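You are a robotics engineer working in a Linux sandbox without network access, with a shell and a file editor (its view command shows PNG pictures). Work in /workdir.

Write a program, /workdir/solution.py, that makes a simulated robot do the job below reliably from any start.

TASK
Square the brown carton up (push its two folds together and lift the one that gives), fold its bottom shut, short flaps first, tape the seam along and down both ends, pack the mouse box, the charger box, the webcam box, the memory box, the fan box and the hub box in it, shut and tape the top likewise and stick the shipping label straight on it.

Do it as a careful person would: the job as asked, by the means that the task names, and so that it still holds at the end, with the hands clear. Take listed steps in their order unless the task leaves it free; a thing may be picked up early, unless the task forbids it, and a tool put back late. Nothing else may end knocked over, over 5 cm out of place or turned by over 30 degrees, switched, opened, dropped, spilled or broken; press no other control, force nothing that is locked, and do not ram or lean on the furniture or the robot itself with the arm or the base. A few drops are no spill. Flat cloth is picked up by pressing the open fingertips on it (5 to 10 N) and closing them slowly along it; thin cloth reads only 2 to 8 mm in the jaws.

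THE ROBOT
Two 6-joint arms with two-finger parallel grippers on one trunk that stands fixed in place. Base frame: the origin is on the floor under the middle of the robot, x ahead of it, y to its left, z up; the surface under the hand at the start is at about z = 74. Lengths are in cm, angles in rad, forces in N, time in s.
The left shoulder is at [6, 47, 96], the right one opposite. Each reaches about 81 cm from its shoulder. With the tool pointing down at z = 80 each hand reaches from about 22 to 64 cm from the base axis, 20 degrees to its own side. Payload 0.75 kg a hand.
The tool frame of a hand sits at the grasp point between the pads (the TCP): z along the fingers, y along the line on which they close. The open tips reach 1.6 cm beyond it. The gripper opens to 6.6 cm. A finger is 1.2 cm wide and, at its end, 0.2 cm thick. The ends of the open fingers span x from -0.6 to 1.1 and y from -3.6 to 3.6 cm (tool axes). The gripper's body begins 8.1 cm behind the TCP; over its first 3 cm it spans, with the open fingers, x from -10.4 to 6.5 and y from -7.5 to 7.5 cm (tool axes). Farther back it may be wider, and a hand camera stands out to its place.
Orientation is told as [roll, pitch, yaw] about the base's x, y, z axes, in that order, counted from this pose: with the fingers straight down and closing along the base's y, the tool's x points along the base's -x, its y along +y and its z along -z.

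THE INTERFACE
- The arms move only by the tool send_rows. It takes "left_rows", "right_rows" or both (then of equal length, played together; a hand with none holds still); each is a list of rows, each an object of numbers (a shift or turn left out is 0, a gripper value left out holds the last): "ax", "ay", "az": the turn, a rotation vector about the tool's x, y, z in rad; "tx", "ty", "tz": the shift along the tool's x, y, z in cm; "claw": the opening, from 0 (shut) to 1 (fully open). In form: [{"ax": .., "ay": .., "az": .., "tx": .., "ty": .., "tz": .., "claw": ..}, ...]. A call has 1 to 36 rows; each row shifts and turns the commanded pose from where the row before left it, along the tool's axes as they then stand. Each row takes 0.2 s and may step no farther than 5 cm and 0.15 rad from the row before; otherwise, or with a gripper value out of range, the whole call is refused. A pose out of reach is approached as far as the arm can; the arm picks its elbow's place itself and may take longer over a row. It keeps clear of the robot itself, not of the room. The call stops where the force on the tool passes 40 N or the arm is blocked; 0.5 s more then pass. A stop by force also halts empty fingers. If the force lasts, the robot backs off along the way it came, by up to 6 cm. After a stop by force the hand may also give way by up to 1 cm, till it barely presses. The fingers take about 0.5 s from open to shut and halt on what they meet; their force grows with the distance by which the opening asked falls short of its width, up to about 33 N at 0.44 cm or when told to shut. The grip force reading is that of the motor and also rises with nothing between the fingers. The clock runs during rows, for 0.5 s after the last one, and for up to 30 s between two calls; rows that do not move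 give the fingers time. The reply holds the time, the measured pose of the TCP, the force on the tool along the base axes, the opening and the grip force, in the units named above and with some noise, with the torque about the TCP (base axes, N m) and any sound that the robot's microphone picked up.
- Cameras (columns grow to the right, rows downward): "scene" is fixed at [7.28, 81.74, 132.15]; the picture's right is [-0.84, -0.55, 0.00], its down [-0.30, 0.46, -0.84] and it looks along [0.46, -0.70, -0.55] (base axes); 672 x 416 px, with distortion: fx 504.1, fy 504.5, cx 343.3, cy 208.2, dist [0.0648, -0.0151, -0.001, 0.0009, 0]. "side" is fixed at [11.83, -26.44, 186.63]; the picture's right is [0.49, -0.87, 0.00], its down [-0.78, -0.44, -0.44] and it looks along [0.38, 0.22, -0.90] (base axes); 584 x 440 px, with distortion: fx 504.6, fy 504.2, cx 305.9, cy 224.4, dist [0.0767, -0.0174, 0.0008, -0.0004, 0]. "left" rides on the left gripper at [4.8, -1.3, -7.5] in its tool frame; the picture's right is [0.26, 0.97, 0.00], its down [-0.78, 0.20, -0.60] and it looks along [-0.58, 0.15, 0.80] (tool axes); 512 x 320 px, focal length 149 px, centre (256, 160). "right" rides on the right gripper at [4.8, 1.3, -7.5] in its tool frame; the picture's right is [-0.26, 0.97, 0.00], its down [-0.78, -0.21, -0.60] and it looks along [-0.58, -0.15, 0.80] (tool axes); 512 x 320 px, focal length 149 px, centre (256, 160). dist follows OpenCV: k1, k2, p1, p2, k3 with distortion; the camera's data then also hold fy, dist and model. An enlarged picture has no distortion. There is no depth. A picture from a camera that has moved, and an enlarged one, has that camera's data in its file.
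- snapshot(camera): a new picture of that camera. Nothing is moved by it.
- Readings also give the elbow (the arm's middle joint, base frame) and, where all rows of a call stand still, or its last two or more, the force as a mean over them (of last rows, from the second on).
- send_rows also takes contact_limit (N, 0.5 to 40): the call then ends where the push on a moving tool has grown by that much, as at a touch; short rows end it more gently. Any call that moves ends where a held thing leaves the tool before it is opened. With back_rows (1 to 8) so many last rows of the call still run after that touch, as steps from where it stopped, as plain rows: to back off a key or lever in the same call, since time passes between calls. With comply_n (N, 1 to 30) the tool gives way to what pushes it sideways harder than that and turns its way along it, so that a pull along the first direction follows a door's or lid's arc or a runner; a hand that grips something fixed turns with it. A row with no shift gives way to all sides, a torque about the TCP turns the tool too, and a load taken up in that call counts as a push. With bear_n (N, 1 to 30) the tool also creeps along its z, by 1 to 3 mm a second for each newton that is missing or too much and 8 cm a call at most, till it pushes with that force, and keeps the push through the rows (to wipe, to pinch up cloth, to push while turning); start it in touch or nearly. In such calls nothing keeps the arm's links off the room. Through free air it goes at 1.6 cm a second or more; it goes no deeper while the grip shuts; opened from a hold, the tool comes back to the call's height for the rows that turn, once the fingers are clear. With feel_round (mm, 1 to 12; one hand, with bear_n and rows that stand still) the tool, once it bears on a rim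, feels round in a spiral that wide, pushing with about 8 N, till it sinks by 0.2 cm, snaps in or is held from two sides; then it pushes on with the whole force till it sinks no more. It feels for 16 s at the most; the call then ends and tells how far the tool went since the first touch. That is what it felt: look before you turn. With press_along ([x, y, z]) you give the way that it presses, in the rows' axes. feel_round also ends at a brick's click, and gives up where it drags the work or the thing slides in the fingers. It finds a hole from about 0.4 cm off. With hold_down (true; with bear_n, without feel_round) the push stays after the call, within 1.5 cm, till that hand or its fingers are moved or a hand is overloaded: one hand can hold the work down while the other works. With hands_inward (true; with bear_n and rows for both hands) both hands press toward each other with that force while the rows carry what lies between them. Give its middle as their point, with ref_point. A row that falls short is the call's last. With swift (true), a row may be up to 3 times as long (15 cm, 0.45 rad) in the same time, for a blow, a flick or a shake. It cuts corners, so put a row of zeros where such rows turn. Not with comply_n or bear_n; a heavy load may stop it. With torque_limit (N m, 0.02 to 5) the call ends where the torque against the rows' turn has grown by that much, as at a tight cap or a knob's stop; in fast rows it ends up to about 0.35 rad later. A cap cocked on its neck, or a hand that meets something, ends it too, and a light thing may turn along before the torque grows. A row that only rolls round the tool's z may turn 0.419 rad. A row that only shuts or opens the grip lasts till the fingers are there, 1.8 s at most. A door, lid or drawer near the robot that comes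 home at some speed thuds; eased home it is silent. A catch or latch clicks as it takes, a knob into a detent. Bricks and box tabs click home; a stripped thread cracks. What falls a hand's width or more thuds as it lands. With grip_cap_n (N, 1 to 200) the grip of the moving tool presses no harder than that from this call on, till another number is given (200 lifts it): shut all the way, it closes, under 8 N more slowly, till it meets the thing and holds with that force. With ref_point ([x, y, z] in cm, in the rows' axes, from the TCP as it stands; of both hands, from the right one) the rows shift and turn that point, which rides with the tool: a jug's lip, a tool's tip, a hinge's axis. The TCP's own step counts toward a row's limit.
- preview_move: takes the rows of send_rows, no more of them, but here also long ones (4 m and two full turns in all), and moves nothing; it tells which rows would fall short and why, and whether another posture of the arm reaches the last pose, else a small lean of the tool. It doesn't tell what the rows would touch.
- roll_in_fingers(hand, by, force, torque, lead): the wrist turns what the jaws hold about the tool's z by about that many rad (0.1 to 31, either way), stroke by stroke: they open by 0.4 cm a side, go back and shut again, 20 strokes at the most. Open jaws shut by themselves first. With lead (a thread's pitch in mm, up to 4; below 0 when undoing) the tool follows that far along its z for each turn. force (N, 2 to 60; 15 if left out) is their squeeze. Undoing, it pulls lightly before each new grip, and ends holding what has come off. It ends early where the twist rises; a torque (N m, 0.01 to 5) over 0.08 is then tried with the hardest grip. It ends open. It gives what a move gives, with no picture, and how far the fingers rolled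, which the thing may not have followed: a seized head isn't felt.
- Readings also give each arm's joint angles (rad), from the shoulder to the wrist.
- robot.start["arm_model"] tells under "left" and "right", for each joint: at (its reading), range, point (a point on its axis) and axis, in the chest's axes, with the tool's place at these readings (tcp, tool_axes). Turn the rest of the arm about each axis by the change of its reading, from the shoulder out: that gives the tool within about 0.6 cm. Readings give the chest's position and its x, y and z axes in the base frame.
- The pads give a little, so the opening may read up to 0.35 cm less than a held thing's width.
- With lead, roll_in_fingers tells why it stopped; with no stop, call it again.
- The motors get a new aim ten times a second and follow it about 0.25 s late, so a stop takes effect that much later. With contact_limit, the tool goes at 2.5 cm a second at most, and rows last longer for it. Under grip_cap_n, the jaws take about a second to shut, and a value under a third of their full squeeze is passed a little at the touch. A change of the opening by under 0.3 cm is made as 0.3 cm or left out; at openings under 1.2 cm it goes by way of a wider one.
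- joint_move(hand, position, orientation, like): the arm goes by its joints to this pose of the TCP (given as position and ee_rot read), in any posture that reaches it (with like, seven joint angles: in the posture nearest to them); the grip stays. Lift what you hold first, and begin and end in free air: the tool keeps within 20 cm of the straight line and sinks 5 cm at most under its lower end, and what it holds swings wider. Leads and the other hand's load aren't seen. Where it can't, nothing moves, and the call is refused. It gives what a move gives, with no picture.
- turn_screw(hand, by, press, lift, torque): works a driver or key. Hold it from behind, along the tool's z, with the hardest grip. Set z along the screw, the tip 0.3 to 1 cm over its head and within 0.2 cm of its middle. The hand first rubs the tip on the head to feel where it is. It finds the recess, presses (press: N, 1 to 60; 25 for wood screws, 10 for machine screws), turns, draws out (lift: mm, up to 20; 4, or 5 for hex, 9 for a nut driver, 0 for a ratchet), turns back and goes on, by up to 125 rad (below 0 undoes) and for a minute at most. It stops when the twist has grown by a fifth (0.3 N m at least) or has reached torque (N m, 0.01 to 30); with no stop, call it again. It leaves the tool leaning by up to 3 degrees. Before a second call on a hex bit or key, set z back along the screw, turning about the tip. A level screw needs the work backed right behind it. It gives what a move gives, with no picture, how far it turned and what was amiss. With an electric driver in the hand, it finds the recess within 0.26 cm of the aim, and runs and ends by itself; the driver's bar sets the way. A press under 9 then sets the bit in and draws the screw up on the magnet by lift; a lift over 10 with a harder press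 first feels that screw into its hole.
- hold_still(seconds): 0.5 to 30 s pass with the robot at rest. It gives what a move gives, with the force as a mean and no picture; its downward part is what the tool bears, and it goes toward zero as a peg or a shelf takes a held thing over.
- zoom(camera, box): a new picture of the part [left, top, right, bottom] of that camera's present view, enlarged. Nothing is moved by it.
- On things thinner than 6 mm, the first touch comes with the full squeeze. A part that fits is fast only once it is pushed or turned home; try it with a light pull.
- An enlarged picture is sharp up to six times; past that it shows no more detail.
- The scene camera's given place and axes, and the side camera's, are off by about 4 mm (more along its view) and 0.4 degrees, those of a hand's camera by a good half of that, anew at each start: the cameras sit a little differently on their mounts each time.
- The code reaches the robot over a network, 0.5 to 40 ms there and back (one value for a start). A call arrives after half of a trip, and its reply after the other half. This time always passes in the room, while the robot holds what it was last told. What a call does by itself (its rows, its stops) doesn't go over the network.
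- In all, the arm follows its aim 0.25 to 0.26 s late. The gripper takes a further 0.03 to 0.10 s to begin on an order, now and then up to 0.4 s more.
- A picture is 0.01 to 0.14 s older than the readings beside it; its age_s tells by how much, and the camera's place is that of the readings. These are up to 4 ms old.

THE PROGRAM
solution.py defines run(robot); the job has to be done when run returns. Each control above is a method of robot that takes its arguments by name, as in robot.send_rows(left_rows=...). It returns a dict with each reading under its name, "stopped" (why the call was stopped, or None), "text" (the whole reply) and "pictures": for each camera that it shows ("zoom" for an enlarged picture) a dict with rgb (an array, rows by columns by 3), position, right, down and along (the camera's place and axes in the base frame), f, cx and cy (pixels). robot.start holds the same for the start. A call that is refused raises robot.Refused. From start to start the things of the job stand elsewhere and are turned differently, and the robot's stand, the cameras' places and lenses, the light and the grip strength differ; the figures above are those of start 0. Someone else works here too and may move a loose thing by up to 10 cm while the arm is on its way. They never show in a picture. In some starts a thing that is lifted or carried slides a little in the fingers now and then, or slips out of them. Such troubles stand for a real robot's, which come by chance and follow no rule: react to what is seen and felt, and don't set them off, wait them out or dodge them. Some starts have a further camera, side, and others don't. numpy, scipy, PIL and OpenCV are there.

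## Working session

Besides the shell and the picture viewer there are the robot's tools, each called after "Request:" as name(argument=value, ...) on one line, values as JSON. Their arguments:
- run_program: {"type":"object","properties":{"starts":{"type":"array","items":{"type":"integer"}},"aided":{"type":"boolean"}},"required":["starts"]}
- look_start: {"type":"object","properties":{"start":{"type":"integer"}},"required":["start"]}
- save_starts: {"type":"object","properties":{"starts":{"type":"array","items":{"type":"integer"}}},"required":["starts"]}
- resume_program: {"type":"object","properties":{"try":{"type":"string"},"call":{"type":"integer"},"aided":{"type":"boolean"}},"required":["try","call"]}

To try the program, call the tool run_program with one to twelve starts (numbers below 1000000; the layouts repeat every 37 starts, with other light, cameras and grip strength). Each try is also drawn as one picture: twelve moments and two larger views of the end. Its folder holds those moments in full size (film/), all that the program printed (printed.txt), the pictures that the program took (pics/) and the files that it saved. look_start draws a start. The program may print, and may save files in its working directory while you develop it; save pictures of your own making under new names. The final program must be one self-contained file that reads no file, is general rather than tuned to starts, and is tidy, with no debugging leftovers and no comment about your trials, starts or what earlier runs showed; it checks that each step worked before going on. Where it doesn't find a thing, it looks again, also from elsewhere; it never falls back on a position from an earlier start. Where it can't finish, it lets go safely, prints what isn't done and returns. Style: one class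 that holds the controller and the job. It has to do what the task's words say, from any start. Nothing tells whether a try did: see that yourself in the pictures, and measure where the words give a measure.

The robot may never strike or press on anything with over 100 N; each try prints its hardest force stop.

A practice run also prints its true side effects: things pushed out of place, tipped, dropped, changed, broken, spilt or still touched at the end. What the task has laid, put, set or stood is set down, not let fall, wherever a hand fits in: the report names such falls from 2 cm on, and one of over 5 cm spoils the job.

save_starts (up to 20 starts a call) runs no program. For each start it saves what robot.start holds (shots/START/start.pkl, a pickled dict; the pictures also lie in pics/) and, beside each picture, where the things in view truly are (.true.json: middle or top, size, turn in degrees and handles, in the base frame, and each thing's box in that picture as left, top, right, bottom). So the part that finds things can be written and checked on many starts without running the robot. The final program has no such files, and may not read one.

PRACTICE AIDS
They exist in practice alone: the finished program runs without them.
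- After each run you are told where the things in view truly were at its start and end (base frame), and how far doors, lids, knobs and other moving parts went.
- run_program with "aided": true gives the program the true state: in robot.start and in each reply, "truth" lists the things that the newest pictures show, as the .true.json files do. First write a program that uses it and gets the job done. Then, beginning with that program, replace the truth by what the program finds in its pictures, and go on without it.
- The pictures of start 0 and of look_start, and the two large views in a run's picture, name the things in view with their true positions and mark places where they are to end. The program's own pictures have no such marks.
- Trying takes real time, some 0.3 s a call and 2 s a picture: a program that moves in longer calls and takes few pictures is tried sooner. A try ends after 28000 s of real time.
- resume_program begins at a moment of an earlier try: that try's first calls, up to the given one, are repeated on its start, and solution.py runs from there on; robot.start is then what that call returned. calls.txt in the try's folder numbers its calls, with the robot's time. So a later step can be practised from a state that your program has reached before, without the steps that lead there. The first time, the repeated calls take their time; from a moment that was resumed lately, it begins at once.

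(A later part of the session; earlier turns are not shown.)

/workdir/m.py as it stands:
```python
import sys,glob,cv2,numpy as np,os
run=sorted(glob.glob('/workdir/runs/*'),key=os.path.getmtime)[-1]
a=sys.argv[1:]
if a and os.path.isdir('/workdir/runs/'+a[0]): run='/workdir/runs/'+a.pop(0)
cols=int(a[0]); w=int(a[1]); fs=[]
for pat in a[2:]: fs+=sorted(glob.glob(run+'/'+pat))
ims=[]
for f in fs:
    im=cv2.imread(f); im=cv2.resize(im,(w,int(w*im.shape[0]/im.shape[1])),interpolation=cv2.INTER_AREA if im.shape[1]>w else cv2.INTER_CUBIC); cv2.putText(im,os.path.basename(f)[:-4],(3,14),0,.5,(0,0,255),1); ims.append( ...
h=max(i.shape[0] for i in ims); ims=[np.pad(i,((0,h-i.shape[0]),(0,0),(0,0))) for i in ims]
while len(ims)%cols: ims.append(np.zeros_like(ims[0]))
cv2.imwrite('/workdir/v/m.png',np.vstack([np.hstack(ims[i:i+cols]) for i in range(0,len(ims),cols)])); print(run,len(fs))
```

```bash
cd /workdir && for s in 203 208 210 214 215; do echo == $s; grep -E "ERROR|RECOVER|MISS|STOPPED|REFUSED" runs/098_start$s/log.txt | cut -c1-220; done; cat sl
```

```text
== 203
ERROR 16 659 RuntimeError('the long flaps do not shut') ['tape_seam:1927', 'close_long_flaps:1685', 'check_seam:1696']
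RECOVER 659
   788 MISS feeder feeder [ 54.05 -50.64  81.5 ] yaw 36.2 q0.56 c-0.09 moved 0.0 | err [-2.15 -2.34 -9.6 ] 0.2 | peel_label:1982
== 208
   147 MISS fan fan [60.52 14.83 75.2 ] yaw 81.9 q0.30 c-0.03 moved 3.5 | err [-2.78 -9.87  0.  ] 14.9 tilt 0 | close_in:1233 take_box:1384 move_box:1426
ERROR 1 150 RuntimeError('a pose is out of reach') ['make_room:1435', 'move_box:1426', 'take_box:1384', 'close_in:1230', 'hover:1221', 'approach:1114']
RECOVER 150
ERROR 2 224 RuntimeError('a pose is out of reach') ['square_up:1585', 'bend_past_square:1569', 'move:1026']
RECOVER 224
   791 MISS feeder feeder [ 54.33 -45.54  81.5 ] yaw 23.3 q0.58 c-0.15 moved 0.2 | err [-1.97 -1.14 -9.8 ] -0.7 | peel_label:1982
== 210
  STOPPED 96 stopped in row 3 (left hand): the held thing left the tool; the commanded pose is now the measured one
ERROR 1 96 RuntimeError('the arm stopped short (stopped in row 3 (left hand): the held thing left the tool; the commanded pose is now the measured one)') ['make_room:1435', 'move_box:1426', 'take_box:1398', 'move:1027', 
RECOVER 96
   105 MISS mouse mouse [33.02 21.44 79.1 ] yaw -27.8 q0.64 c0.29 moved 0.4 | err [-0.08 -0.26  3.2 ] 0.2 tilt 0 | find_fallen:1210 free_hand:2063 recover:2068
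   105 MISS mouse mouse [30.96 27.14 80.4 ] yaw -37.3 q0.46 c0.23 moved 6.0 | err [-2.14  5.44  4.5 ] -9.3 tilt 0 | find_fallen:1210 free_hand:2063 recover:2068
   778 MISS feeder feeder [ 59.01 -46.94  81.5 ] yaw -13.1 q0.62 c0.06 moved 0.0 | err [-2.39  0.66 -9.6 ] -1.1 | peel_label:1982
== 214
   531 MISS mouse mouse [41.73 57.78 75.9 ] yaw 159.1 q0.68 c0.40 moved 4.8 | err [ 2.33 -0.72  0.  ] 0.1 tilt 0 | hover:1222 close_in:1230 take_box:1384
ERROR 16 645 RuntimeError('the long flaps do not shut') ['tape_seam:1927', 'close_long_flaps:1685', 'check_seam:1696']
RECOVER 645
   775 MISS feeder feeder [ 37.08 -44.73  81.5 ] yaw -17.7 q0.74 c0.06 moved 0.4 | err [-2.82  0.77 -9.7 ] -2.7 | peel_label:1982
== 215
ERROR 5 338 RuntimeError('the roller finds no hold on the end of the carton') ['tape_seam:1944', 'tape_end:1884']
RECOVER 338
ERROR 5 451 RuntimeError('the tape does not run all along the seam and down both ends') ['tape_seam:1951', 'check_tape:2187', 'check_tape:1923']
RECOVER 451
ERROR 5 580 RuntimeError('the tape does not run all along the seam and down both ends') ['tape_seam:1951', 'check_tape:2187', 'check_tape:1923']
RECOVER 580
ERROR 5 610 RuntimeError('a pose is out of reach') ['tape_seam:1929', 'roll:1858', 'move:1026']
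RECOVER 610
#!/bin/bash
# ./sl RUN STEP [v]: log of one step
d=$(ls -d /workdir/runs/$1* | head -1)
awk -v s="$2" '/^STEP/{on=($2==s)} on' $d/log.txt | { [ -n "$3" ] && cat || grep -v "^    \."; } | sed -E 's/ +/ /g; s/\[ /[/g; s/ \]/]/g' | cut -c1-${W:-210}
```

```bash
cd /workdir && awk '/^STEP 5/{p=1} /RECOVER/{if(p)exit} p' runs/098_start215/log.txt | sed -E 's/ (tape_seam|close_long_flaps|wrapped):[0-9]+//g' | cut -c1-175 | tail -48
```

```text
   278 spot gun gun [ 43.2  -21.56  76.9 ] yaw 1.5 q0.92 c0.28 moved 0.1 | err [ 0.1  -0.06  0.  ] 0.5 tilt 0 | close_in:1233 grip_gun:1796 take_gun:1825
    . 279 t450 r [ 38.2 -23.2  76.7] lag[-0.2  0.1 -0.2] F[1. 0. 2.] w4.61 grip_gun:1799 take_gun:1825
    . 280 t451 r [ 38.2 -23.2  76.7] lag[-0.2  0.1 -0.2] F[-2. -1.  5.] w2.19 grip:967 grip_gun:1801 take_gun:1825
    . 282 t462 r [ 46.5 -24.7 117.3] lag[-0.3 -0.1 -0.5] F[ 5. -0. -6.] w2.19 T0.11 h5.4 take_gun:1826
    . 283 t464 r [ 50.8  -5.5 115. ] lag[-0.4 -0.1  0. ] F[-7. -5. -5.] w2.19 T0.13 h3.0 roll:1858
   286 gauge gun slid [0. 0. 0.] [0. 0. 0.] w 2.19 | err [-0.16 -2.06  0.69] -60.6 tilt 108 | gauge_gun:1841
   288 spot carton tube [37.7  -5.02 87.1 ] yaw -1.0 [ 1. 90. 90. 90. 90.] q0.94 c0.68 moved 0.3 | err [ 0.09 -0.07  0.  ] 0.0 bab=89 baw=91 frb=90 frt=3 leb=90 lew=89 rib=90 
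    . 289 t467 r [ 51.4  -5.1 108.1] lag[-0.5 -0.   0.2] F[-0.  1. -2.] w2.19 T0.17 h-3.9 roll:1858 tape_end:1874
    . 290 t468 r [ 52.   -5.1 107.6] lag[ 0.2 -0.1 -0.2] F[-8. -4. -4.] w2.19 T0.10 h-4.3 settle:995 tape_end:1875
    . 291 t469 r [ 50.9  -5.1 107.1] lag[ 0.4 -0.1 -0.7] F[10.  3. -6.] w2.18 T-0.14 h-4.8 tape_end:1878
    . 292 t470 r [ 50.8  -5.2 107.3] lag[ 0.5 -0.1 -0.5] F[11.  4. -5.] w2.31 T-0.56 h-4.4 tape_end:1886
    . 293 t471 r [ 50.7  -5.3 107.4] lag[ 0.5 -0.3 -0.4] F[11.  4. -5.] w2.46 T-0.68 h-4.0 tape_end:1886
    . 294 t472 r [ 50.7  -5.3 107.4] lag[ 0.6 -0.3 -0.4] F[12.  3. -5.] w2.54 T-0.76 h-3.7 tape_end:1886
    . 295 t473 r [ 50.7  -5.3 107.4] lag[ 0.6 -0.3 -0.5] F[13.  3. -6.] w2.62 T-0.77 h-3.5 tape_end:1886
    . 296 t473 r [ 50.7  -5.3 107.5] lag[ 0.7 -0.3 -0.3] F[13.  3. -6.] w2.73 T-0.84 h-3.0 tape_end:1886
    . 297 t474 r [ 50.7  -5.3 107.5] lag[ 0.7 -0.3 -0.4] F[12.  4. -6.] w2.79 T-0.87 h-2.9 tape_end:1886
    . 298 t475 r [ 50.7  -5.3 107.5] lag[ 0.7 -0.3 -0.4] F[13.  4. -5.] w2.87 T-1.03 h-2.6 tape_end:1886
   301 gauge gun slid [ 0.4  -0.01 -0.24] [1.3 1.6 0.3] w 2.87 | err [-0.26 -1.57  0.73] -52.6 tilt 105 | gauge_gun:1841 tape_end:1887
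    . 302 t476 r [ 50.6  -5.4 107.8] lag[ 0.6 -0.3 -0.6] F[ 5.  1. -9.] w2.88 T-0.96 h-4.6 tape_end:1890
    . 303 t480 r [ 50.4  -5.5 111.5] lag[ 0.4 -0.4 -0.4] F[ 7. -1. -7.] w2.88 T-1.09 h-0.9 tape_end:1890
   306 gauge gun slid [ 0.11 -0.04  0.05] [ 1.7 -0.3  0.4] w 2.88 | err [-0.31 -1.5   0.65] -56.3 tilt 105 | gauge_gun:1841 tape_end:1887
    . 307 t484 r [ 50.5  -5.5 108.2] lag[ 0.5 -0.5  0.4] F[ 6. -0. -1.] w2.92 T-0.81 h-4.3 tape_end:1890
    . 308 t487 r [ 50.5  -5.5 110.8] lag[ 0.6 -0.5 -0.5] F[ 6. -0. -8.] w2.92 T-0.84 h-1.7 tape_end:1890
    . 309 t488 r [ 50.6  -5.5 111. ] lag[ 0.7 -0.5 -0.2] F[12.  3. -7.] w3.01 T-1.34 h-1.4 tape_end:1886
   312 gauge gun slid [ 0.23 -0.09 -0.12] [ 1.7  2.2 -0.8] w 3.01 | err [-0.34 -1.4   0.6 ] -41.0 tilt 105 | gauge_gun:1841 tape_end:1887
    . 313 t492 r [ 50.3  -5.6 108.2] lag[ 0.4 -0.5  0.5] F[ 8.  1. -2.] w3.08 T-1.37 h-4.4 tape_end:1890
    . 314 t496 r [ 50.4  -5.5 111. ] lag[ 0.5 -0.4 -0.5] F[ 8.  0. -8.] w3.08 T-1.15 h-1.7 tape_end:1890
    . 315 t498 r [ 51.6  -5.3 113.3] lag[-0.3 -0.2  0.4] F[-8. -3. -5.] w2.18 T0.17 h2.3 tape_end:1894
   318 gauge gun slid [-0.17 -0.17 -0.28] [-2.4  2.1 -0. ] w 2.18 | err [-0.6  -1.06  1.16] -21.6 tilt 104 | gauge_gun:1841 tape_end:1895
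    . 319 t500 r [ 47.8  -5.1 115.4] lag[-0.3  0.  -0.2] F[ 7.  3. -4.] w2.18 T0.19 h2.8 roll:1858
    . 320 t502 r [ 47.6  -5.1 114.9] lag[-0.5  0.   2.6] F[ 6.  2. 14.] w2.18 T0.09 h2.3 roll:1858
    . 321 t505 r [ 42.4  -5.2 114.9] lag[-0.4 -0.2  1.8] F[6. 3. 4.] w2.18 T-0.11 h1.2 roll:1858
    . 322 t508 l [36.2  1.5 93.2] lag[ 0.4 -0.4  1.9] F[-1.  0. 15.] w0.00
    . 323 t512 r [ 26.7  -5.2 115. ] lag[-0.4 -0.4  2. ] F[5. 2. 6.] w2.18 T-0.15 h1.4 roll:1858
    . 324 t515 r [ 21.8  -4.6 115.3] lag[-0.2  0.1  0. ] F[ 5.  5. -4.] w2.18 T0.19 h1.5 roll:1858
    . 325 t517 r [ 14.5  -4.7 112.6] lag[-0.2  0.1  0.1] F[ 3.  5. -6.] w2.18 T0.30 h0.4 roll:1858
    . 326 t519 r [  7.8  -6.8 104.1] lag[-0.4  0.1  0.3] F[ 0.  0. -0.] w2.18 T0.37 h-2.6 roll:1858 tape_end:1874
    . 327 t520 r [  8.1  -6.9 103.7] lag[-0.1 -0.  -0.1] F[ 0. -1. -3.] w2.18 T0.40 h-2.6 settle:995 tape_end:1875
    . 328 t521 r [  9.4  -6.9 103.9] lag[-0.2 -0.1  0.1] F[-2. -4. -3.] w2.25 T0.45 h-2.5 tape_end:1878
    . 329 t522 r [  9.5  -6.9 103.9] lag[-0.3  0.   0.1] F[-3. -4. -3.] w2.48 T0.70 h-0.3 tape_end:1886
    . 330 t523 r [  9.6  -6.8 103.9] lag[-0.3  0.1  0.2] F[-2. -4. -3.] w2.71 T0.86 h1.7 tape_end:1886
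    . 331 t524 r [  9.4  -6.8 104. ] lag[-0.5  0.1  0.2] F[-5. -4. -2.] w2.84 T1.05 h3.0 tape_end:1886
    . 332 t525 r [  9.4  -6.8 104. ] lag[-0.6  0.1  0.2] F[-6. -2. -3.] w2.90 T1.41 h3.4 tape_end:1886
   335 gauge gun slid [1.03 0.06 0.45] [-3.2  1.5 -0.5] w 2.90 | err [ 0.37 -1.45 -0.58] -9.1 tilt 93 | gauge_gun:1841 tape_end:1887
    . 336 t529 r [  9.8  -6.9 107.5] lag[-0.2  0.   0.2] F[-0.  2. -5.] w2.89 T0.37 h-0.1 tape_end:1890
    . 337 t534 r [ 10.1  -6.9 102.9] lag[ 0.1 -0.   0.4] F[-0. -0.  1.] w2.36 T0.05 h-4.5 tape_end:1890
    . 338 t535 r [ 10.1  -6.9 102.4] lag[-0.  -0.  -0.1] F[-2. -1. -3.] w2.36 T0.45 h-2.8 tape_end:1886
ERROR 5 338 RuntimeError('the roller finds no hold on the end of the carton') ['tape_seam:1944', 'tape_end:1884']
```

```bash
cd /workdir && for d in runs/098_start*; do echo ${d#*start} $(grep "gauge gun" $d/log.txt | sed -E 's/.*err \[ *([-0-9.]+) +([-0-9.]+) +([-0-9.]+) *\].*tilt ([0-9]+).*/\2:\4/' | head -22| tr '\n' ' '); done; grep -E "gauge gun|spot gun|ERROR" runs/098_start215/log.txt | cut -c1-120 | tail -32; python3 m.py 098_start215 1 1300 f0286_held.jpg f0301_held.jpg f0335_held.jpg; sed -n 85,101p p/d_poses.py
```

```text
203 -0.43:91 -0.47:90 -0.41:91 -0.32:90 -0.3:90 -0.34:91 -0.44:92 -0.41:91 -0.41:92 -0.33:91 -0.25:91 -0.37:91
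207 -0.21:91 -0.26:90 -0.28:91 0.01:89 -0.04:89 -0.25:91 -0.25:91 -0.2:90 -0.25:91 -0.03:90 -0.01:89 -0.23:91
208 0.12:91 0.01:91 0.09:91 -0.02:89 -0.21:89 -0.16:93 0.09:91 0.06:90 0.12:91 -0.:89 -0.09:90 -0.12:93
210 -0.21:90 -0.22:91 -0.22:92 -0.23:89 -0.2:89 -0.25:92 -0.26:90 -0.26:92 -0.17:92 -0.16:88 -0.2:90 -0.27:91
211 -0.12:92 -0.24:91 -0.09:92 0.05:89 0.02:90 -0.17:91 -0.03:92 -0.05:91 -0.09:92 0.03:89 0.05:90 -0.11:92
212 -0.07:90 -0.1:90 -0.06:90 0.02:91 -0.04:90 -0.07:91 -0.06:91 -0.14:90 -0.05:91 -0.05:90 -0.01:90 -0.11:91
213 -0.15:90 -0.26:91 -0.12:92 -0.02:89 -0.11:89 -0.05:91 -0.25:91 -0.35:91 -0.3:91 -0.05:89 -0.07:90 -0.16:91
214 -0.25:91 -0.37:90 -0.3:91 -0.28:89 -0.38:89 -0.26:91 0.02:91 -0.23:91 -0.26:92 -0.28:89 -0.4:90 -0.28:92
215 -2.06:108 -1.57:105 -1.5:105 -1.4:105 -1.06:104 -1.45:93 -2.26:100 -0.58:94 -0.2:93 -0.16:93 -0.03:89 -0.:91 -0.38:92 -0.8:97 -0.2:95 -0.18:95 -0.2:95 -0.18:95 -0.08:90 -0.11:89 -0.06:89 -0.05:90
216 -0.07:91 -0.13:90 -0.11:91 0.04:90 -0.04:90 -0.07:91 -0.16:91 -0.09:90 -0.12:91 0.01:89 0.02:89 -0.09:91
ERROR 5 338 RuntimeError('the roller finds no hold on the end of the carton') ['tape_seam:1944', 'tape_end:1884']
   347 gauge gun slid [0. 0. 0.] [0. 0. 0.] w 2.33 | err [ 0.31 -2.26 -0.83] -26.7 tilt 100 | gauge_gun:1841 put_gun_bac
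   354 spot gun gun [ 42.26 -18.98  76.9 ] yaw 3.8 q0.89 c0.28 moved 2.0 | err [0.16 0.02 0.  ] -0.2 tilt 0 | let_go_of_
   367 spot gun gun [ 42.26 -19.08  76.9 ] yaw 4.3 q0.92 c0.35 moved 0.1 | err [ 0.16 -0.08  0.  ] 0.3 tilt 0 | hover:12
   372 spot gun gun [ 42.25 -19.08  76.9 ] yaw 4.6 q0.93 c0.36 moved 0.0 | err [ 0.15 -0.08  0.  ] 0.6 tilt 0 | close_in
   379 gauge gun slid [ 0.14  0.02 -0.15] [-0.3  1.1  1.2] w 2.18 | err [ 0.19 -0.58 -0.15] -13.9 tilt 94 | gauge_gun:18
   394 gauge gun slid [ 0.65 -0.08 -0.4 ] [ 1.8  2.6 -0.9] w 2.88 | err [ 0.22 -0.2  -0.13] -2.1 tilt 93 | gauge_gun:184
   400 gauge gun slid [ 0.39  0.03 -0.02] [-1.2  0.3  0.3] w 2.18 | err [ 0.21 -0.16 -0.14] -0.8 tilt 93 | gauge_gun:184
   417 gauge gun slid [ 1.17 -0.03 -0.18] [-2.3  0.4  2.4] w 2.90 | err [ 0.17 -0.03 -0.11] -0.4 tilt 89 | gauge_gun:184
   423 gauge gun slid [ 0.09  0.2  -0.02] [1.2 0.5 1.7] w 2.86 | err [ 0.21 -0.   -0.26] -0.1 tilt 91 | gauge_gun:1841 t
   430 gauge gun slid [ 0.55  0.16 -0.07] [0.5 2.5 0.5] w 2.18 | err [ 0.41 -0.38 -0.46] 0.1 tilt 92 | gauge_gun:1841 pu
   437 spot gun gun [ 42.74 -20.06  76.9 ] yaw -2.4 q0.92 c0.39 moved 0.8 | err [ 0.14 -0.06  0.  ] -0.4 tilt 0 | let_go
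ERROR 5 451 RuntimeError('the tape does not run all along the seam and down both ends') ['tape_seam:1951', 'check_tape:2
   470 spot gun gun [ 42.72 -20.05  76.9 ] yaw -2.5 q0.93 c0.42 moved 0.0 | err [ 0.12 -0.05  0.  ] -0.5 tilt 0 | hover:
   477 spot gun gun [ 42.7  -20.08  76.9 ] yaw -2.2 q0.91 c0.41 moved 0.0 | err [ 0.1  -0.08  0.  ] -0.2 tilt 0 | close_
   485 gauge gun slid [ 0.29 -0.02 -0.23] [-1.3  2.8  1.5] w 2.18 | err [ 0.33 -0.8  -0.04] -21.9 tilt 97 | gauge_gun:18
   499 gauge gun slid [ 0.49  0.05 -0.52] [ 2.4  4.5 -0.2] w 2.81 | err [ 0.24 -0.2  -0.13] -1.9 tilt 95 | gauge_gun:184
   505 gauge gun slid [ 0.25 -0.13 -0.02] [ 1.   0.4 -1.6] w 2.98 | err [ 0.29 -0.18 -0.17] 0.8 tilt 95 | gauge_gun:1841
   511 gauge gun slid [ 0.17 -0.26  0.05] [ 0.3 -0.1 -2.3] w 3.14 | err [ 0.19 -0.2  -0.19] 0.7 tilt 95 | gauge_gun:1841
   517 gauge gun slid [ 0.59 -0.05 -0.08] [-1.6 -0.5  1.1] w 2.18 | err [ 0.14 -0.18 -0.11] -2.3 tilt 95 | gauge_gun:184
   534 gauge gun slid [ 1.12  0.   -0.12] [-2.2  0.7  2.6] w 2.92 | err [ 0.22 -0.08 -0.1 ] -0.2 tilt 90 | gauge_gun:184
   540 gauge gun slid [-0.02  0.29  0.01] [-0.3 -0.2  2.5] w 2.97 | err [ 0.23 -0.11 -0.18] -0.4 tilt 89 | gauge_gun:184
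   546 gauge gun slid [-0.09  0.36 -0.05] [0.3 0.4 3. ] w 3.12 | err [ 0.22 -0.06 -0.26] -0.3 tilt 89 | gauge_gun:1841 t
   552 gauge gun slid [-0.01  0.05  0.3 ] [ 2.4 -1.8 -0.3] w 2.18 | err [ 0.2  -0.05 -0.16] -0.3 tilt 90 | gauge_gun:184
   559 gauge gun slid [-0.09  0.25 -0.06] [-1.1  0.4  0.8] w 2.18 | err [ 0.21 -0.2  -0.13] 0.7 tilt 90 | gauge_gun:1841
   566 spot gun gun [ 43.41 -20.27  76.9 ] yaw -4.0 q0.93 c0.42 moved 0.5 | err [0.21 0.03 0.  ] -0.0 tilt 0 | let_go_of
ERROR 5 580 RuntimeError('the tape does not run all along the seam and down both ends') ['tape_seam:1951', 'check_tape:2
   598 spot gun gun [ 43.38 -20.27  76.9 ] yaw -4.1 q0.93 c0.44 moved 0.0 | err [0.18 0.03 0.  ] -0.1 tilt 0 | hover:122
   605 spot gun gun [ 43.38 -20.26  76.9 ] yaw -4.1 q0.90 c0.42 moved 0.0 | err [0.18 0.04 0.  ] -0.1 tilt 0 | close_in:
ERROR 5 610 RuntimeError('a pose is out of reach') ['tape_seam:1929', 'roll:1858', 'move:1026']
   619 gauge gun slid [0.3  0.25 0.56] [-3.3  2.4  0.2] w 2.18 | err [ 0.31 -1.43 -0.13] -16.1 tilt 96 | gauge_gun:1841 
   626 spot gun gun [ 43.25 -20.07  76.9 ] yaw -2.6 q0.94 c0.46 moved 0.7 | err [0.15 0.03 0.  ] -0.6 tilt 0 | let_go_of
/workdir/runs/098_start215 3
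AT_HANDLE = vec(-4.8, -1.7, 0), DOWNWARD


def rolling(along, height, tilt, skew=0.):
    """The tape gun, hanging with its roller over the seam; the skew sets in as it tilts back."""
    axes = turn(UP * skew * max(0, tilt - 10) / 50) @ axes_from(-ACROSS, mix(-UP, AHEAD, np.radians(tilt)))
    return vec(along, 0, LID + height) - axes @ ROLLER, axes


def reared(pull, pitch, swing):
    """The tape gun in the axes of its place: raised on its tip, pulled along, and swung round its roll."""
    tip, raised = ROLLER + vec(.65, 0, -2.9), turn(pitch * ACROSS)
    axes = turn(-swing * UP) @ raised
    return tip + pull + raised @ (ROLL - tip) - axes @ ROLL, axes


# The way of the label's near end: off the feeder, and down on the carton round the place of its far edge.
```

View /workdir/v/m.png

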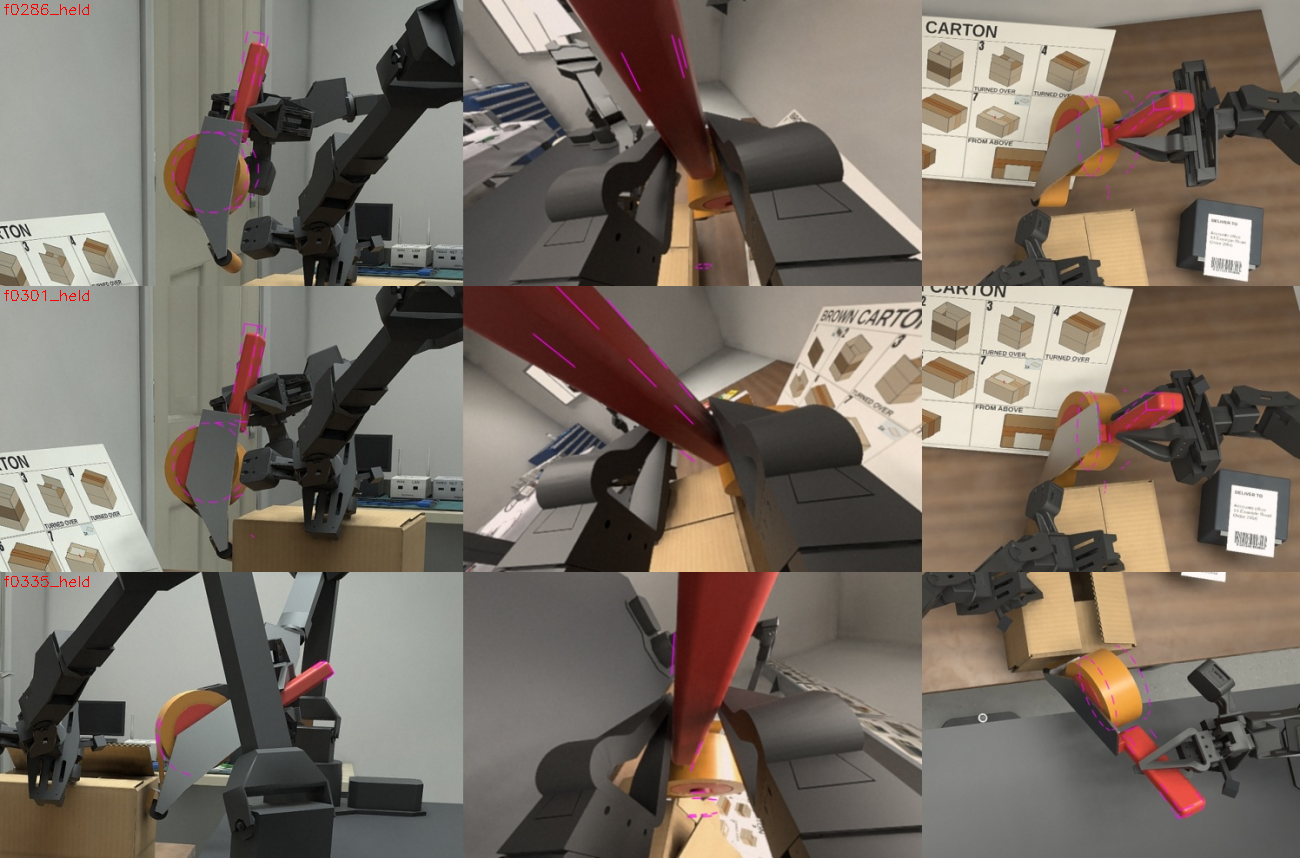

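```bash
cd /workdir && grep -E "^   tape|heard" runs/098_start215/log.txt | cut -c1-150 | tail -22; grep -E "spot carton" runs/098_start215/log.txt | tail -16 | sed -E 's/ +/ /g' | cut -c1-190; python3 m.py 098_start215 1 1400 'f*_tape.jpg'
```

```text
    385 heard: rip
    396 heard: rip, rip
    405 heard: snap
    412 heard: rip
    418 heard: rip, rip
    419 heard: rip, rip
    424 heard: snap
   tape [ 0.19  0.17  0.17  0.39  0.38  0.38 -0.   -0.    0.   -0.01 -0.05  0.03  0.05 -0.   -0.    0.   -0.  ]
    492 heard: rip
    507 heard: rip
    512 heard: rip, rip
    513 heard: rip, rip
    522 heard: snap
   tape [ 0.19  0.19  0.18  0.4   0.39  0.39 -0.   -0.   -0.   -0.01 -0.03  0.07  0.06 -0.01  0.    0.    0.  ]
 245 spot carton tube [37.65 1.41 87.19] yaw -91.0 [-1. 87. 91. 0. 0.] q0.88 c0.76 moved 0.4 | err [ 0.2 0.06 -0.01] 0.0 bab=-0 bat=0 baw=89 frb=0 leb=86 lew=91 rib=86 rit=0 riw=91 | fold_sh
 253 spot carton tube [37.84 -4.75 87.1 ] yaw -0.1 [ 1. 87. 91. 0. 0.] q0.95 c0.71 moved 0.2 | err [ 0.19 -0. 0. ] -0.1 bab=-0 bat=0 baw=91 frb=0 leb=86 lew=89 rib=86 riw=89 | fold_bottom_sh
 259 spot carton tube [37.8 -4.74 87.1 ] yaw -0.3 [ 1. 87. 91. 0. 0.] q0.92 c0.68 moved 0.0 | err [0.14 0.01 0. ] -0.3 bab=-0 bat=0 baw=91 frb=0 leb=86 lew=89 rib=86 riw=89 | hover:1222 clos
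 268 spot carton tube [37.69 -5.37 87.1 ] yaw -0.9 [ 1. 90. 90. 90. 90.] q0.91 c0.67 moved 0.6 | err [ 0.09 -0.02 0. ] 0.1 bab=89 bat=-2 baw=91 frb=90 frt=6 leb=90 lew=89 rib=90 riw=89 | che
 288 spot carton tube [37.7 -5.02 87.1 ] yaw -1.0 [ 1. 90. 90. 90. 90.] q0.94 c0.68 moved 0.3 | err [ 0.09 -0.07 0. ] 0.0 bab=89 baw=91 frb=90 frt=3 leb=90 lew=89 rib=90 riw=89 | tape_seam:1
 358 spot carton tube [37.16 -0.54 87.1 ] yaw 5.6 [ 1. 90. 90. 90. 90.] q0.74 c0.50 moved 4.5 | err [0.08 0.05 0. ] -0.4 bab=53 baw=91 frb=53 frt=0 leb=88 let=0 lew=89 rib=88 | recover:2072 
 362 spot carton tube [37.19 -0.67 87.1 ] yaw 5.5 [ 1. 90. 90. 90. 90.] q0.75 c0.49 moved 0.1 | err [ 0.1 -0.09 0. ] -0.5 bab=53 bat=1 baw=91 frb=53 leb=88 let=0 lew=89 rib=88 riw=89 | hover
 381 spot carton tube [36.94 -0.59 87.1 ] yaw 3.5 [ 1. 90. 90. 90. 90.] q0.88 c0.67 moved 0.3 | err [ 0.06 -0.03 0. ] -0.5 bab=90 baw=91 frb=53 leb=90 lew=89 rib=90 | tape_seam:1931
 439 spot carton tube [37.08 1.13 87.1 ] yaw 4.5 [ 1. 90. 90. 90. 90.] q0.74 c0.52 moved 1.7 | err [0.04 0. 0. ] 0.5 bab=53 baw=90 frb=45 frt=0 leb=87 | tape_seam:1950
 461 spot carton tube [37.06 1.15 87.1 ] yaw 4.5 [ 1. 90. 90. 90. 90.] q0.72 c0.49 moved 0.0 | err [0.03 0.02 0. ] 0.5 | recover:2072 recover:2203 <genexpr>:2087
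 465 spot carton tube [37.07 1.1 87.1 ] yaw 4.4 [ 1. 90. 90. 90. 90.] q0.74 c0.42 moved 0.0 | err [ 0.03 -0.03 0. ] 0.4 bab=53 bat=1 baw=90 frb=45 leb=87 let=0 lew=90 rib=88 riw=90 | hover:1
 487 spot carton tube [37.19 1.28 87.1 ] yaw 4.1 [ 1. 90. 90. 90. 90.] q0.88 c0.58 moved 0.2 | err [0.1 0.05 0. ] 0.1 bab=90 baw=91 frb=53 leb=90 lew=89 rib=90 | tape_seam:1931
 568 spot carton tube [37.44 3.15 87.1 ] yaw 7.1 [ 1. 90. 90. 90. 90.] q0.69 c0.50 moved 1.9 | err [0.07 0.05 0. ] 1.1 bab=53 baw=89 frb=45 frt=-0 leb=88 rib=88 | tape_seam:1950
 589 spot carton tube [37.51 2.96 87.1 ] yaw 6.8 [ 1. 90. 90. 90. 90.] q0.70 c0.49 moved 0.2 | err [ 0.1 -0.04 0. ] 0.8 | recover:2072 recover:2203 <genexpr>:2087
 593 spot carton tube [37.52 2.98 87.1 ] yaw 6.9 [ 1. 90. 90. 90. 90.] q0.72 c0.50 moved 0.0 | err [ 0.13 -0.02 0. ] 0.9 bab=53 bat=1 baw=89 frb=53 leb=88 let=0 lew=91 rib=88 riw=91 | hover:
 630 spot carton tube [36.71 5.46 87.1 ] yaw 4.9 [ 1. 90. 90. 90. 90.] q0.74 c0.50 moved 2.6 | err [ 0.03 -0.06 0. ] -0.1 bab=53 baw=90 frb=53 frt=1 leb=87 lew=90 rib=87 | recover:2072 recov
/workdir/runs/098_start215 2
```

View /workdir/v/m.png

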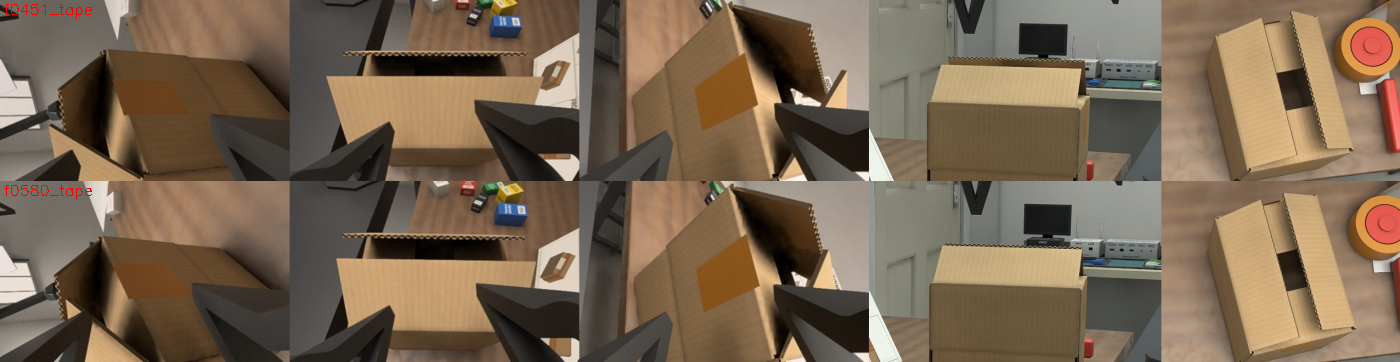

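```bash
cd /workdir && for s in 203 214 216; do echo == $s; awk '/^STEP 14/{p=1} /take_gun/{if(p)exit} p' runs/098_start$s/log.txt | grep -E "spot|ERROR|close_long" | sed -E 's/ (tape_seam|wrapped|close_long_flaps):[0-9]+//g; s/ +/ /g; s/\[ /[/g; s/ \]/]/g; s/ba[bw]=[0-9-]+ //g' | cut -c1-175 | sed -n '2,13p'; done; ls runs/098_start203/f065[0-9]* runs/098_start214/f064[0-5]*
```

```text
== 203
 628 spot carton crate [37.52 6.81 79.2] yaw -0.3 [0. 88. 90. -88. -90.] q0.88 c0.67 moved 0.1 | err [-0.03 -0.24 0.] -0.3 bat=-88 frb=90 frt=-90 leb=90 let=87 lew=90 rib=90 r
 634 spot carton crate [37.47 6.84 79.2] yaw -0.2 [0. 88. 90. -88. -90.] q0.94 c0.53 moved 0.1 | err [-0.06 -0.21 0.] -0.2 bat=-88 frt=-90 leb=90 let=87 lew=90 rit=90 riw=90 |
 641 spot carton crate [37.55 -5.64 79.2] yaw 0.5 [0. 88. 90. -88. -90.] q0.95 c0.57 moved 0.4 | err [-0.07 -0.29 0.] -0.5 bat=-88 leb=90 let=87 lew=90 rib=90 rit=90 riw=90 | 
 647 spot carton crate [37.55 -5.65 79.2] yaw 0.5 [0. 88. 90. -88. -90.] q0.91 c0.72 moved 0.0 | err [-0.07 -0.3 0.] -0.5 bat=-88 frb=90 frt=-90 let=87 rib=90 rit=90 riw=90 | 
 . 648 t964 l [35.1 13.2 83.1] lag[-0.2 -0. 0.2] F[1. 0. 2.] w0.00 r [35.7 -24.5 82.6] lag[-0.1 0. -0.2] F[1. -0. 4.] w0.00
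 . 649 t965 l [35.5 13.2 82.8] lag[0.1 0.1 -0.1] F[-4. 2. 2.] w0.00 r [35.6 -24.5 82.5] lag[-0.2 -0. -0.4] F[-1. -1. -3.] w0.00 settle:995
 . 650 t966 r [35.9 -24.5 82.8] lag[0.1 0. -0.1] F[-1. 0. -4.] w0.00 settle:995
 . 652 t977 l [35.6 -2.6 85.6] lag[0.1 -0.1 0.8] F[-4. 6. 5.] w0.00 r [35.7 -9.5 85.4] lag[0.1 0.8 1.7] F[-5. -3. 20.] w0.00
 . 653 t979 l [35.6 -5.6 86.5] lag[0.1 0.1 0.7] F[-4. 6. 4.] w0.00
 . 654 t980 l [35.2 -6.5 85.4] lag[-0.3 -0.8 2.2] F[-4. 2. 12.] w0.00 r [35.4 -10.3 85.4] lag[-0.2 0. -1.1] F[6. 10. -10.] w0.00
 . 655 t982 r [35.6 -22.2 93.1] lag[-0.1 0.1 -0.4] F[5. 2. -2.] w0.00
 658 spot carton crate [36.69 -8.58 79.2] yaw 2.0 [0. 90. 90. 90. 90.] q0.74 c0.49 moved 3.1 | err [-0.18 -0.33 0.] 0.0 bat=90 frb=90 frt=25 leb=90 let=91 rit=91 riw=90 | chec
== 214
 613 spot carton crate [38.33 5.58 79.2] yaw 1.4 [0. 87. 87. -88. -89.] q0.86 c0.73 moved 0.1 | err [-0.18 -0.17 0.] 0.4 bat=-89 frb=90 frt=-90 leb=90 let=88 lew=90 rib=90 rit
 619 spot carton crate [38.39 5.57 79.2] yaw 1.3 [0. 87. 87. -88. -89.] q0.90 c0.63 moved 0.1 | err [-0.13 -0.18 0.] 0.3 bat=-89 frt=-90 leb=90 let=88 lew=90 rit=88 riw=90 | h
 626 spot carton crate [38.72 -5.88 79.2] yaw 0.8 [0. 87. 87. -88. -89.] q0.92 c0.64 moved 0.3 | err [-0.18 -0.13 0.] -0.2 bat=-89 leb=90 let=88 lew=90 rit=88 riw=90 | shove_t
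 632 spot carton crate [38.72 -5.87 79.2] yaw 0.8 [0. 87. 87. -88. -89.] q0.92 c0.68 moved 0.0 | err [-0.17 -0.12 0.] -0.2 bat=-89 frt=-90 let=88 lew=90 rit=88 riw=90 | hover:
 . 633 t938 l [36.6 12.5 82.9] lag[0.2 -0.4 0.1] F[1. -0. 2.] w0.00 r [37. -24.6 82.7] lag[0.1 0.2 -0.1] F[1. 1. 3.] w0.00
 . 634 t939 l [36.4 13.1 82.6] lag[-0.1 0.1 -0.2] F[4. -2. -2.] w0.00 r [36.9 -25. 82.4] lag[-0.1 -0.2 -0.5] F[6. 2. -4.] w0.00 settle:995
 . 635 t940 l [36.4 13. 82.5] lag[-0.1 0.1 -0.4] F[-1. 2. -3.] w0.00 r [36.9 -24.8 82.7] lag[-0.1 -0. -0.1] F[0. 0. -4.] w0.00 settle:995
 . 636 t941 l [36.5 12.9 82.7] lag[0. -0. -0.1] F[4. -4. -4.] w0.00 settle:995
 . 638 t952 l [37.1 -3.1 85.5] lag[0.5 -0.4 0.8] F[-4. 5. 6.] w0.00 r [37.2 -9.8 85.4] lag[0.4 0.8 1.7] F[-2. -2. 19.] w0.00
 . 639 t954 l [37.2 -6.2 86.2] lag[0.4 -0.3 0.4] F[-4. 6. 3.] w0.00
 . 640 t956 l [36.9 -7.1 85.4] lag[0.2 -1.2 2.2] F[-5. 1. 13.] w0.00 r [36.9 -10.6 85.4] lag[0.1 0. -1.] F[8. 10. -12.] w0.00
 . 641 t957 r [37. -22.5 93.3] lag[0. 0.1 -0.2] F[6. 2. -3.] w0.00
== 216
 604 spot carton crate [37.14 6.67 79.2] yaw -1.1 [0. 87. 88. -88. -92.] q0.89 c0.67 moved 0.0 | err [-0.12 0.02 0.] -0.1 bat=-88 frb=90 frt=-91 leb=90 let=88 lew=90 rib=90 ri
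 610 spot carton crate [37.14 6.74 79.2] yaw -1.1 [0. 87. 88. -88. -92.] q0.93 c0.61 moved 0.1 | err [-0.11 0.09 0.] -0.1 bat=-88 frt=-91 leb=90 let=88 lew=90 rit=88 riw=90 | 
 616 spot carton crate [37.03 -5.8 79.2] yaw 0.7 [0. 87. 88. -88. -92.] q0.93 c0.55 moved 0.2 | err [-0.08 0.05 0.] -0.3 bat=-88 leb=90 let=88 lew=90 rib=90 rit=88 riw=90 | sh
 622 spot carton crate [37.05 -5.8 79.2] yaw 0.5 [0. 87. 88. -88. -92.] q0.90 c0.67 moved 0.0 | err [-0.07 0.05 0.] -0.5 bat=-88 frb=90 frt=-91 let=88 rib=90 rit=88 riw=90 | h
 . 623 t944 l [34.7 13.1 83.] lag[-0.1 0.1 0.1] F[1. -1. 2.] w0.00 r [35.2 -24.3 83.1] lag[-0. 0.4 0.3] F[2. 0. 2.] w0.00
 . 624 t944 l [34.9 13.2 82.7] lag[0. 0.1 -0.1] F[-5. 1. 2.] w0.00 r [35.4 -24.8 82.9] lag[0.2 -0.2 0.] F[1. 0. 3.] w0.00 settle:995
 . 625 t945 r [34.9 -24.6 82.7] lag[-0.3 0. -0.1] F[2. -0. 2.] w0.00 settle:995
 . 626 t946 r [35.1 -24.7 82.6] lag[-0.1 -0. -0.2] F[-2. -2. -2.] w0.00 settle:995
 . 628 t957 l [35.1 -2.9 85.6] lag[0. -0.2 0.8] F[-2. 6. 6.] w0.00 r [35.3 -9.7 85.4] lag[0.2 0.8 1.7] F[-3. -2. 16.] w0.00
 . 629 t959 l [35. -5.7 86.3] lag[-0.1 0.1 0.5] F[-3. 6. 2.] w0.00
 . 630 t961 l [35.1 -6.4 85.3] lag[0. -0.6 2.1] F[-5. 8. 14.] w0.00 r [35.2 -10.4 86.3] lag[0.1 0.2 -0.2] F[5. 3. -3.] w0.00
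 . 631 t962 r [35.2 -22.3 93.6] lag[0. 0.2 0.1] F[5. 2. -2.] w0.00
runs/098_start203/f0658_carton.jpg
runs/098_start203/f0658_carton.pkl
runs/098_start214/f0644_carton.jpg
runs/098_start214/f0644_carton.pkl
```

```bash
cd /workdir && sed -n 1,84p p/d_poses.py | grep -n -A9 -E "^def (behind_long_flap|folding_long_flap|at_long_edge|leaning)" | cut -d- -f2- ; python3 m.py 098_start203 1 1400 f0658_carton.jpg
```

```text
46:def leaning(side, point, lean=1.):
    """Shut fingers that lean out to their own side, flat face down."""
    return fingertips(point, mix(-UP, -side * ACROSS, lean), -AHEAD)


51:def behind_long_flap(side, angle, radius, down=0.):
    return leaning(side, beside_flap(vec(-2, 7.85 * side, LONG_HINGE - down), side * ACROSS, angle, radius, .33))


55:def folding_long_flap(side, angle):
    """Both hands need the same long lever, or the carton slides off; at the end the right one makes way."""
    radii, downs = ((6.4, 6), (0, .75)) if side > 0 else ((6.7, 4.55), (0, 1.8))
    radius, down = np.interp(angle, (45, 90), radii), np.interp(angle, (45, 90), downs)
    return behind_long_flap(side, angle, radius, down)


def inside_long_flap(side, angle):
    point = beside_flap(vec(0, 7.85 * side, LONG_HINGE), side * ACROSS, angle, 6, -.35)
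    return leaning(side, point, .3 - .12 * np.radians(angle))
-
67:def at_long_edge(side, angle):
    """A finger's face against the free edge of a long flap that is spread outward."""
    lean = np.interp(angle, (-90, -60, -30), (.8, .58, .4))
    edge = beside_flap(vec(-2, 8.15 * side, LONG_HINGE), side * ACROSS, angle, FLAP, 0)
    return leaning(side, edge + 3 * mix(-UP, -side * ACROSS, lean - .26), lean)


def clamping(side, point, roll, gap):
    """Open fingertips square on a long wall, beside the point."""
    axes = turn(ACROSS * (roll + .15)) @ axes_from(-side * ACROSS, -UP)
/workdir/runs/098_start203 1
```

View /workdir/v/m.png

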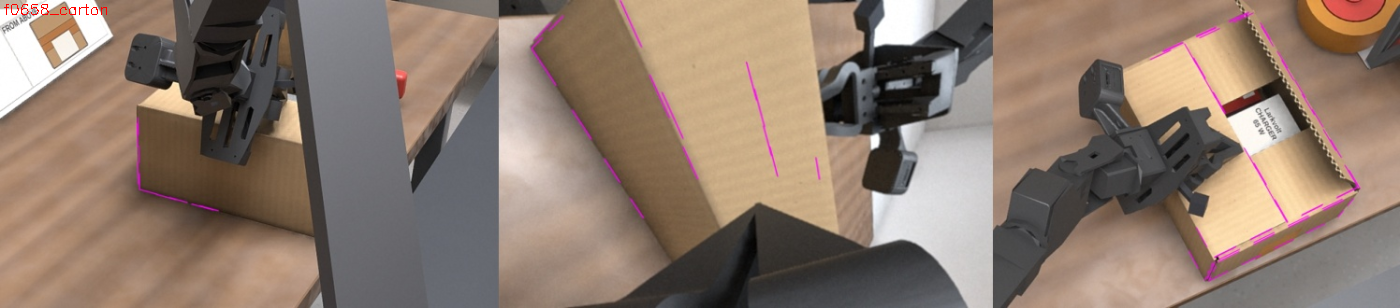

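```bash
cd /workdir && awk '/^STEP 2/{p=1} /^STEP 3/{p=0} p' runs/098_start208/log.txt | sed -E 's/ (square_up|wrapped):[0-9]+//g; s/ +/ /g; s/\[ /[/g; s/ \]/]/g; s/(ba|fr|le|ri)[bt]=[0-9-]+ //g' | cut -c1-190 | sed -n '14,48p'; sed -n '1569p' runs/098_start208/solution.py; grep -v -E "zoom|send_rows$" runs/097_start208/calls.txt | head -30 | tr '\n' ';'
```

```text
 . 204 t281 r [39.3 -12.4 76.1] lag[-0.1 -0.1 -0.3] F[4. 3. -4.] w6.60 settle:995 break_open:1547
 . 205 t282 r [39.2 -12.5 76.1] lag[-0.3 -0.1 -0.3] F[-1. -0. -2.] w6.60 settle:995 break_open:1547
 . 206 t283 r [39.3 -12.3 76.3] lag[-0.1 0.1 -0.1] F[0. -0. -2.] w6.60 settle:995 break_open:1547
 . 207 t285 l [47.2 28.7 75.8] lag[0.5 0.6 -0.] F[-3. 9. 2.] w6.60 r [40.2 -10.5 75.8] lag[0.3 -0.6 -0.] F[-5. -12. 7.] w6.60 break_open:1548
 . 208 t288 r [40.8 -9.2 79.3] lag[0.5 -1.7 -1.1] F[1. -14. 0.] w6.60 break_open:1551
 . 209 t293 l [47.4 29.3 77.1] lag[0.6 1. -0.1] F[-3. 7. 1.] w6.60 r [42.7 2.1 90.9] lag[0.6 0. 2.1] F[-2. -7. 12.] w6.58 break_open:1553
 . 210 t295 l [47. 22.8 77.2] lag[0.2 -0. -0.] F[-5. 2. 1.] w6.60 r [42.1 -3.5 88.6] lag[0.1 -0.1 -0.2] F[4. 4. -4.] w6.60 break_open:1556
 . 212 t302 r [40.2 -13.8 80.4] lag[-0. -0.1 -0.1] F[1. 1. 2.] w6.60 break_open:1558
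 . 213 t304 l [48. 27.5 89.4] lag[0.3 0. 0.] F[0. -0. -3.] w6.60 break_open:1559
 217 spot carton lying [44.89 12.07 74.] yaw -100.5 [64. 0. 0. 0. 0.] q0.78 c0.75 moved 1.1 | err [-0.11 0.27 -0.2] 0.5 baw=154 lew=26 riw=26 | break_open:1561
 . 219 t315 l [29.9 18.5 82.9] lag[0. -0.1 -0.1] F[1. -0. 3.] w0.00 travel:1104 approach:1115 hover:1221
 222 spot carton lying [44.81 12.03 74.] yaw -100.6 [64. 0. 0. 0. 0.] q0.79 c0.78 moved 0.1 | err [-0.19 0.23 -0.2] 0.4 baw=154 riw=26 | hover:1222 bend_past_square:1566
 . 223 t317 l [32.5 16.7 77.2] lag[0.3 -0.2 0.1] F[-2. 1. 4.] w0.00 bend_past_square:1567
 . 224 t318 l [32.2 17. 76.8] lag[-0.1 0.1 -0.2] F[2. -1. 3.] w0.00 settle:995 bend_past_square:1568
ERROR 2 224 RuntimeError('a pose is out of reach') ['square_up:1585', 'bend_past_square:1569', 'move:1026']
RECOVER 224
 . 225 t320 l [29.1 19.2 80.] lag[-0. 0.2 -0.3] F[2. -3. -5.] w0.00 back_off:2045 free_hand:2061 recover:2068
 . 226 t322 l [25.8 21.1 87.3] lag[-0.1 0. -0.2] F[2. -4. -4.] w0.00 back_off:2045 free_hand:2061 recover:2068
 . 227 t323 r [40.1 -14.1 80.] lag[-0.1 -0.5 -0.6] F[-1. -1. 1.] w6.60 grip:967 release:975 free_hand:2060
 . 228 t324 r [40. -14.7 79.4] lag[0.1 -0. -0.1] F[2. 1. 2.] w6.60 back_off:2040 free_hand:2061 recover:2068
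 . 229 t326 r [39.4 -17.8 83.1] lag[-0. -0.1 -0.3] F[3. 4. -4.] w6.60 back_off:2045 free_hand:2061 recover:2068
 . 230 t328 r [38.7 -20.9 91.2] lag[-0.1 -0.1 -0.1] F[-0. 1. -5.] w6.60 back_off:2045 free_hand:2061 recover:2068
 . 231 t333 l [28.2 54.8 106.7] lag[0. -0.1 0.] F[1. -0. -4.] w0.00 travel:1104 park:1119 recover:2069
 . 232 t338 r [28.5 -53.4 106.6] lag[-0.2 -0. 0.1] F[1. 1. -3.] w6.60 travel:1104 park:1119 recover:2069
 234 spot carton lying [45.39 11.88 74.] yaw -101.9 [66. 0. 0. 0. 0.] q0.81 c0.83 moved 0.6 | err [-0.11 0.18 -0.2] 0.1 baw=156 riw=24 | recover:2072 recover:2203 <genexpr>:2087
STEP 2 square the carton up call 234 t 338 real 276
 . 235 t342 l [38.3 26.4 89.3] lag[-0. 0.1 0.] F[0. 1. 3.] w0.00 travel:1104 approach:1115 hover:1221
 . 237 t344 l [30.5 18.8 83.1] lag[-0. 0. 0.1] F[1. -0. 3.] w0.00 travel:1104 approach:1115 hover:1221
 240 spot carton lying [45.29 11.88 74.] yaw -101.8 [66. 0. 0. 0. 0.] q0.82 c0.81 moved 0.1 | err [-0.21 0.18 -0.2] 0.2 baw=156 lew=24 | hover:1222 bend_past_square:1566
 . 241 t346 l [33. 16.8 77.3] lag[0.2 -0.2 0.2] F[-3. 2. 4.] w0.00 bend_past_square:1567
 . 242 t348 l [32.8 17. 77.] lag[-0.1 0. -0.] F[1. -2. 3.] w0.00 settle:995 bend_past_square:1568
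 . 243 t349 l [33.3 16.1 75.9] lag[0.5 -0.9 1.1] F[-2. 3. 15.] w0.00 bend_past_square:1569
 . 244 t355 r [39.2 -17. 79.9] lag[-0.1 -0. 0.1] F[1. 0. 2.] w6.60 travel:1104 approach:1115 bend_past_square:1572
 . 245 t362 r [45.2 9.6 84.] lag[0.4 -0.1 0.9] F[-6. -12. 9.] w6.60 bend_past_square:1573
 . 247 t377 r [41.2 -6.6 86.4] lag[-0.2 -0.1 -0.1] F[4. 4. -4.] w6.60 bend_past_square:1575
        self.move({LEFT: [pinning(-.2)]}, 3, frame)
1 0.8 s joint_move;2 1.6 s joint_move;11 9.0 s hold_still;14 15.6 s hold_still;17 24.2 s hold_still;20 30.4 s hold_still;23 35.9 s hold_still;26 42.3 s hold_still;29 46.6 s joint_move;31 50.4 s hold_still;34 53.8 s joint_move;36 58.2 s hold_still;39 64.8 s hold_still;42 73.3 s hold_still;45 79.5 s hold_still;48 85.0 s hold_still;51 91.4 s hold_still;54 95.7 s joint_move;56 99.5 s hold_still;59 102.9 s joint_move;190 291.7 s joint_move;192 298.1 s joint_move;233 355.2 s hold_still;257 399.6 s joint_move;267 429.2 s hold_still;274 440.4 s joint_move;305 505.7 s hold_still;327 553.5 s hold_still;483 795.3 s hold_still;683 1019.0 s hold_still;
```

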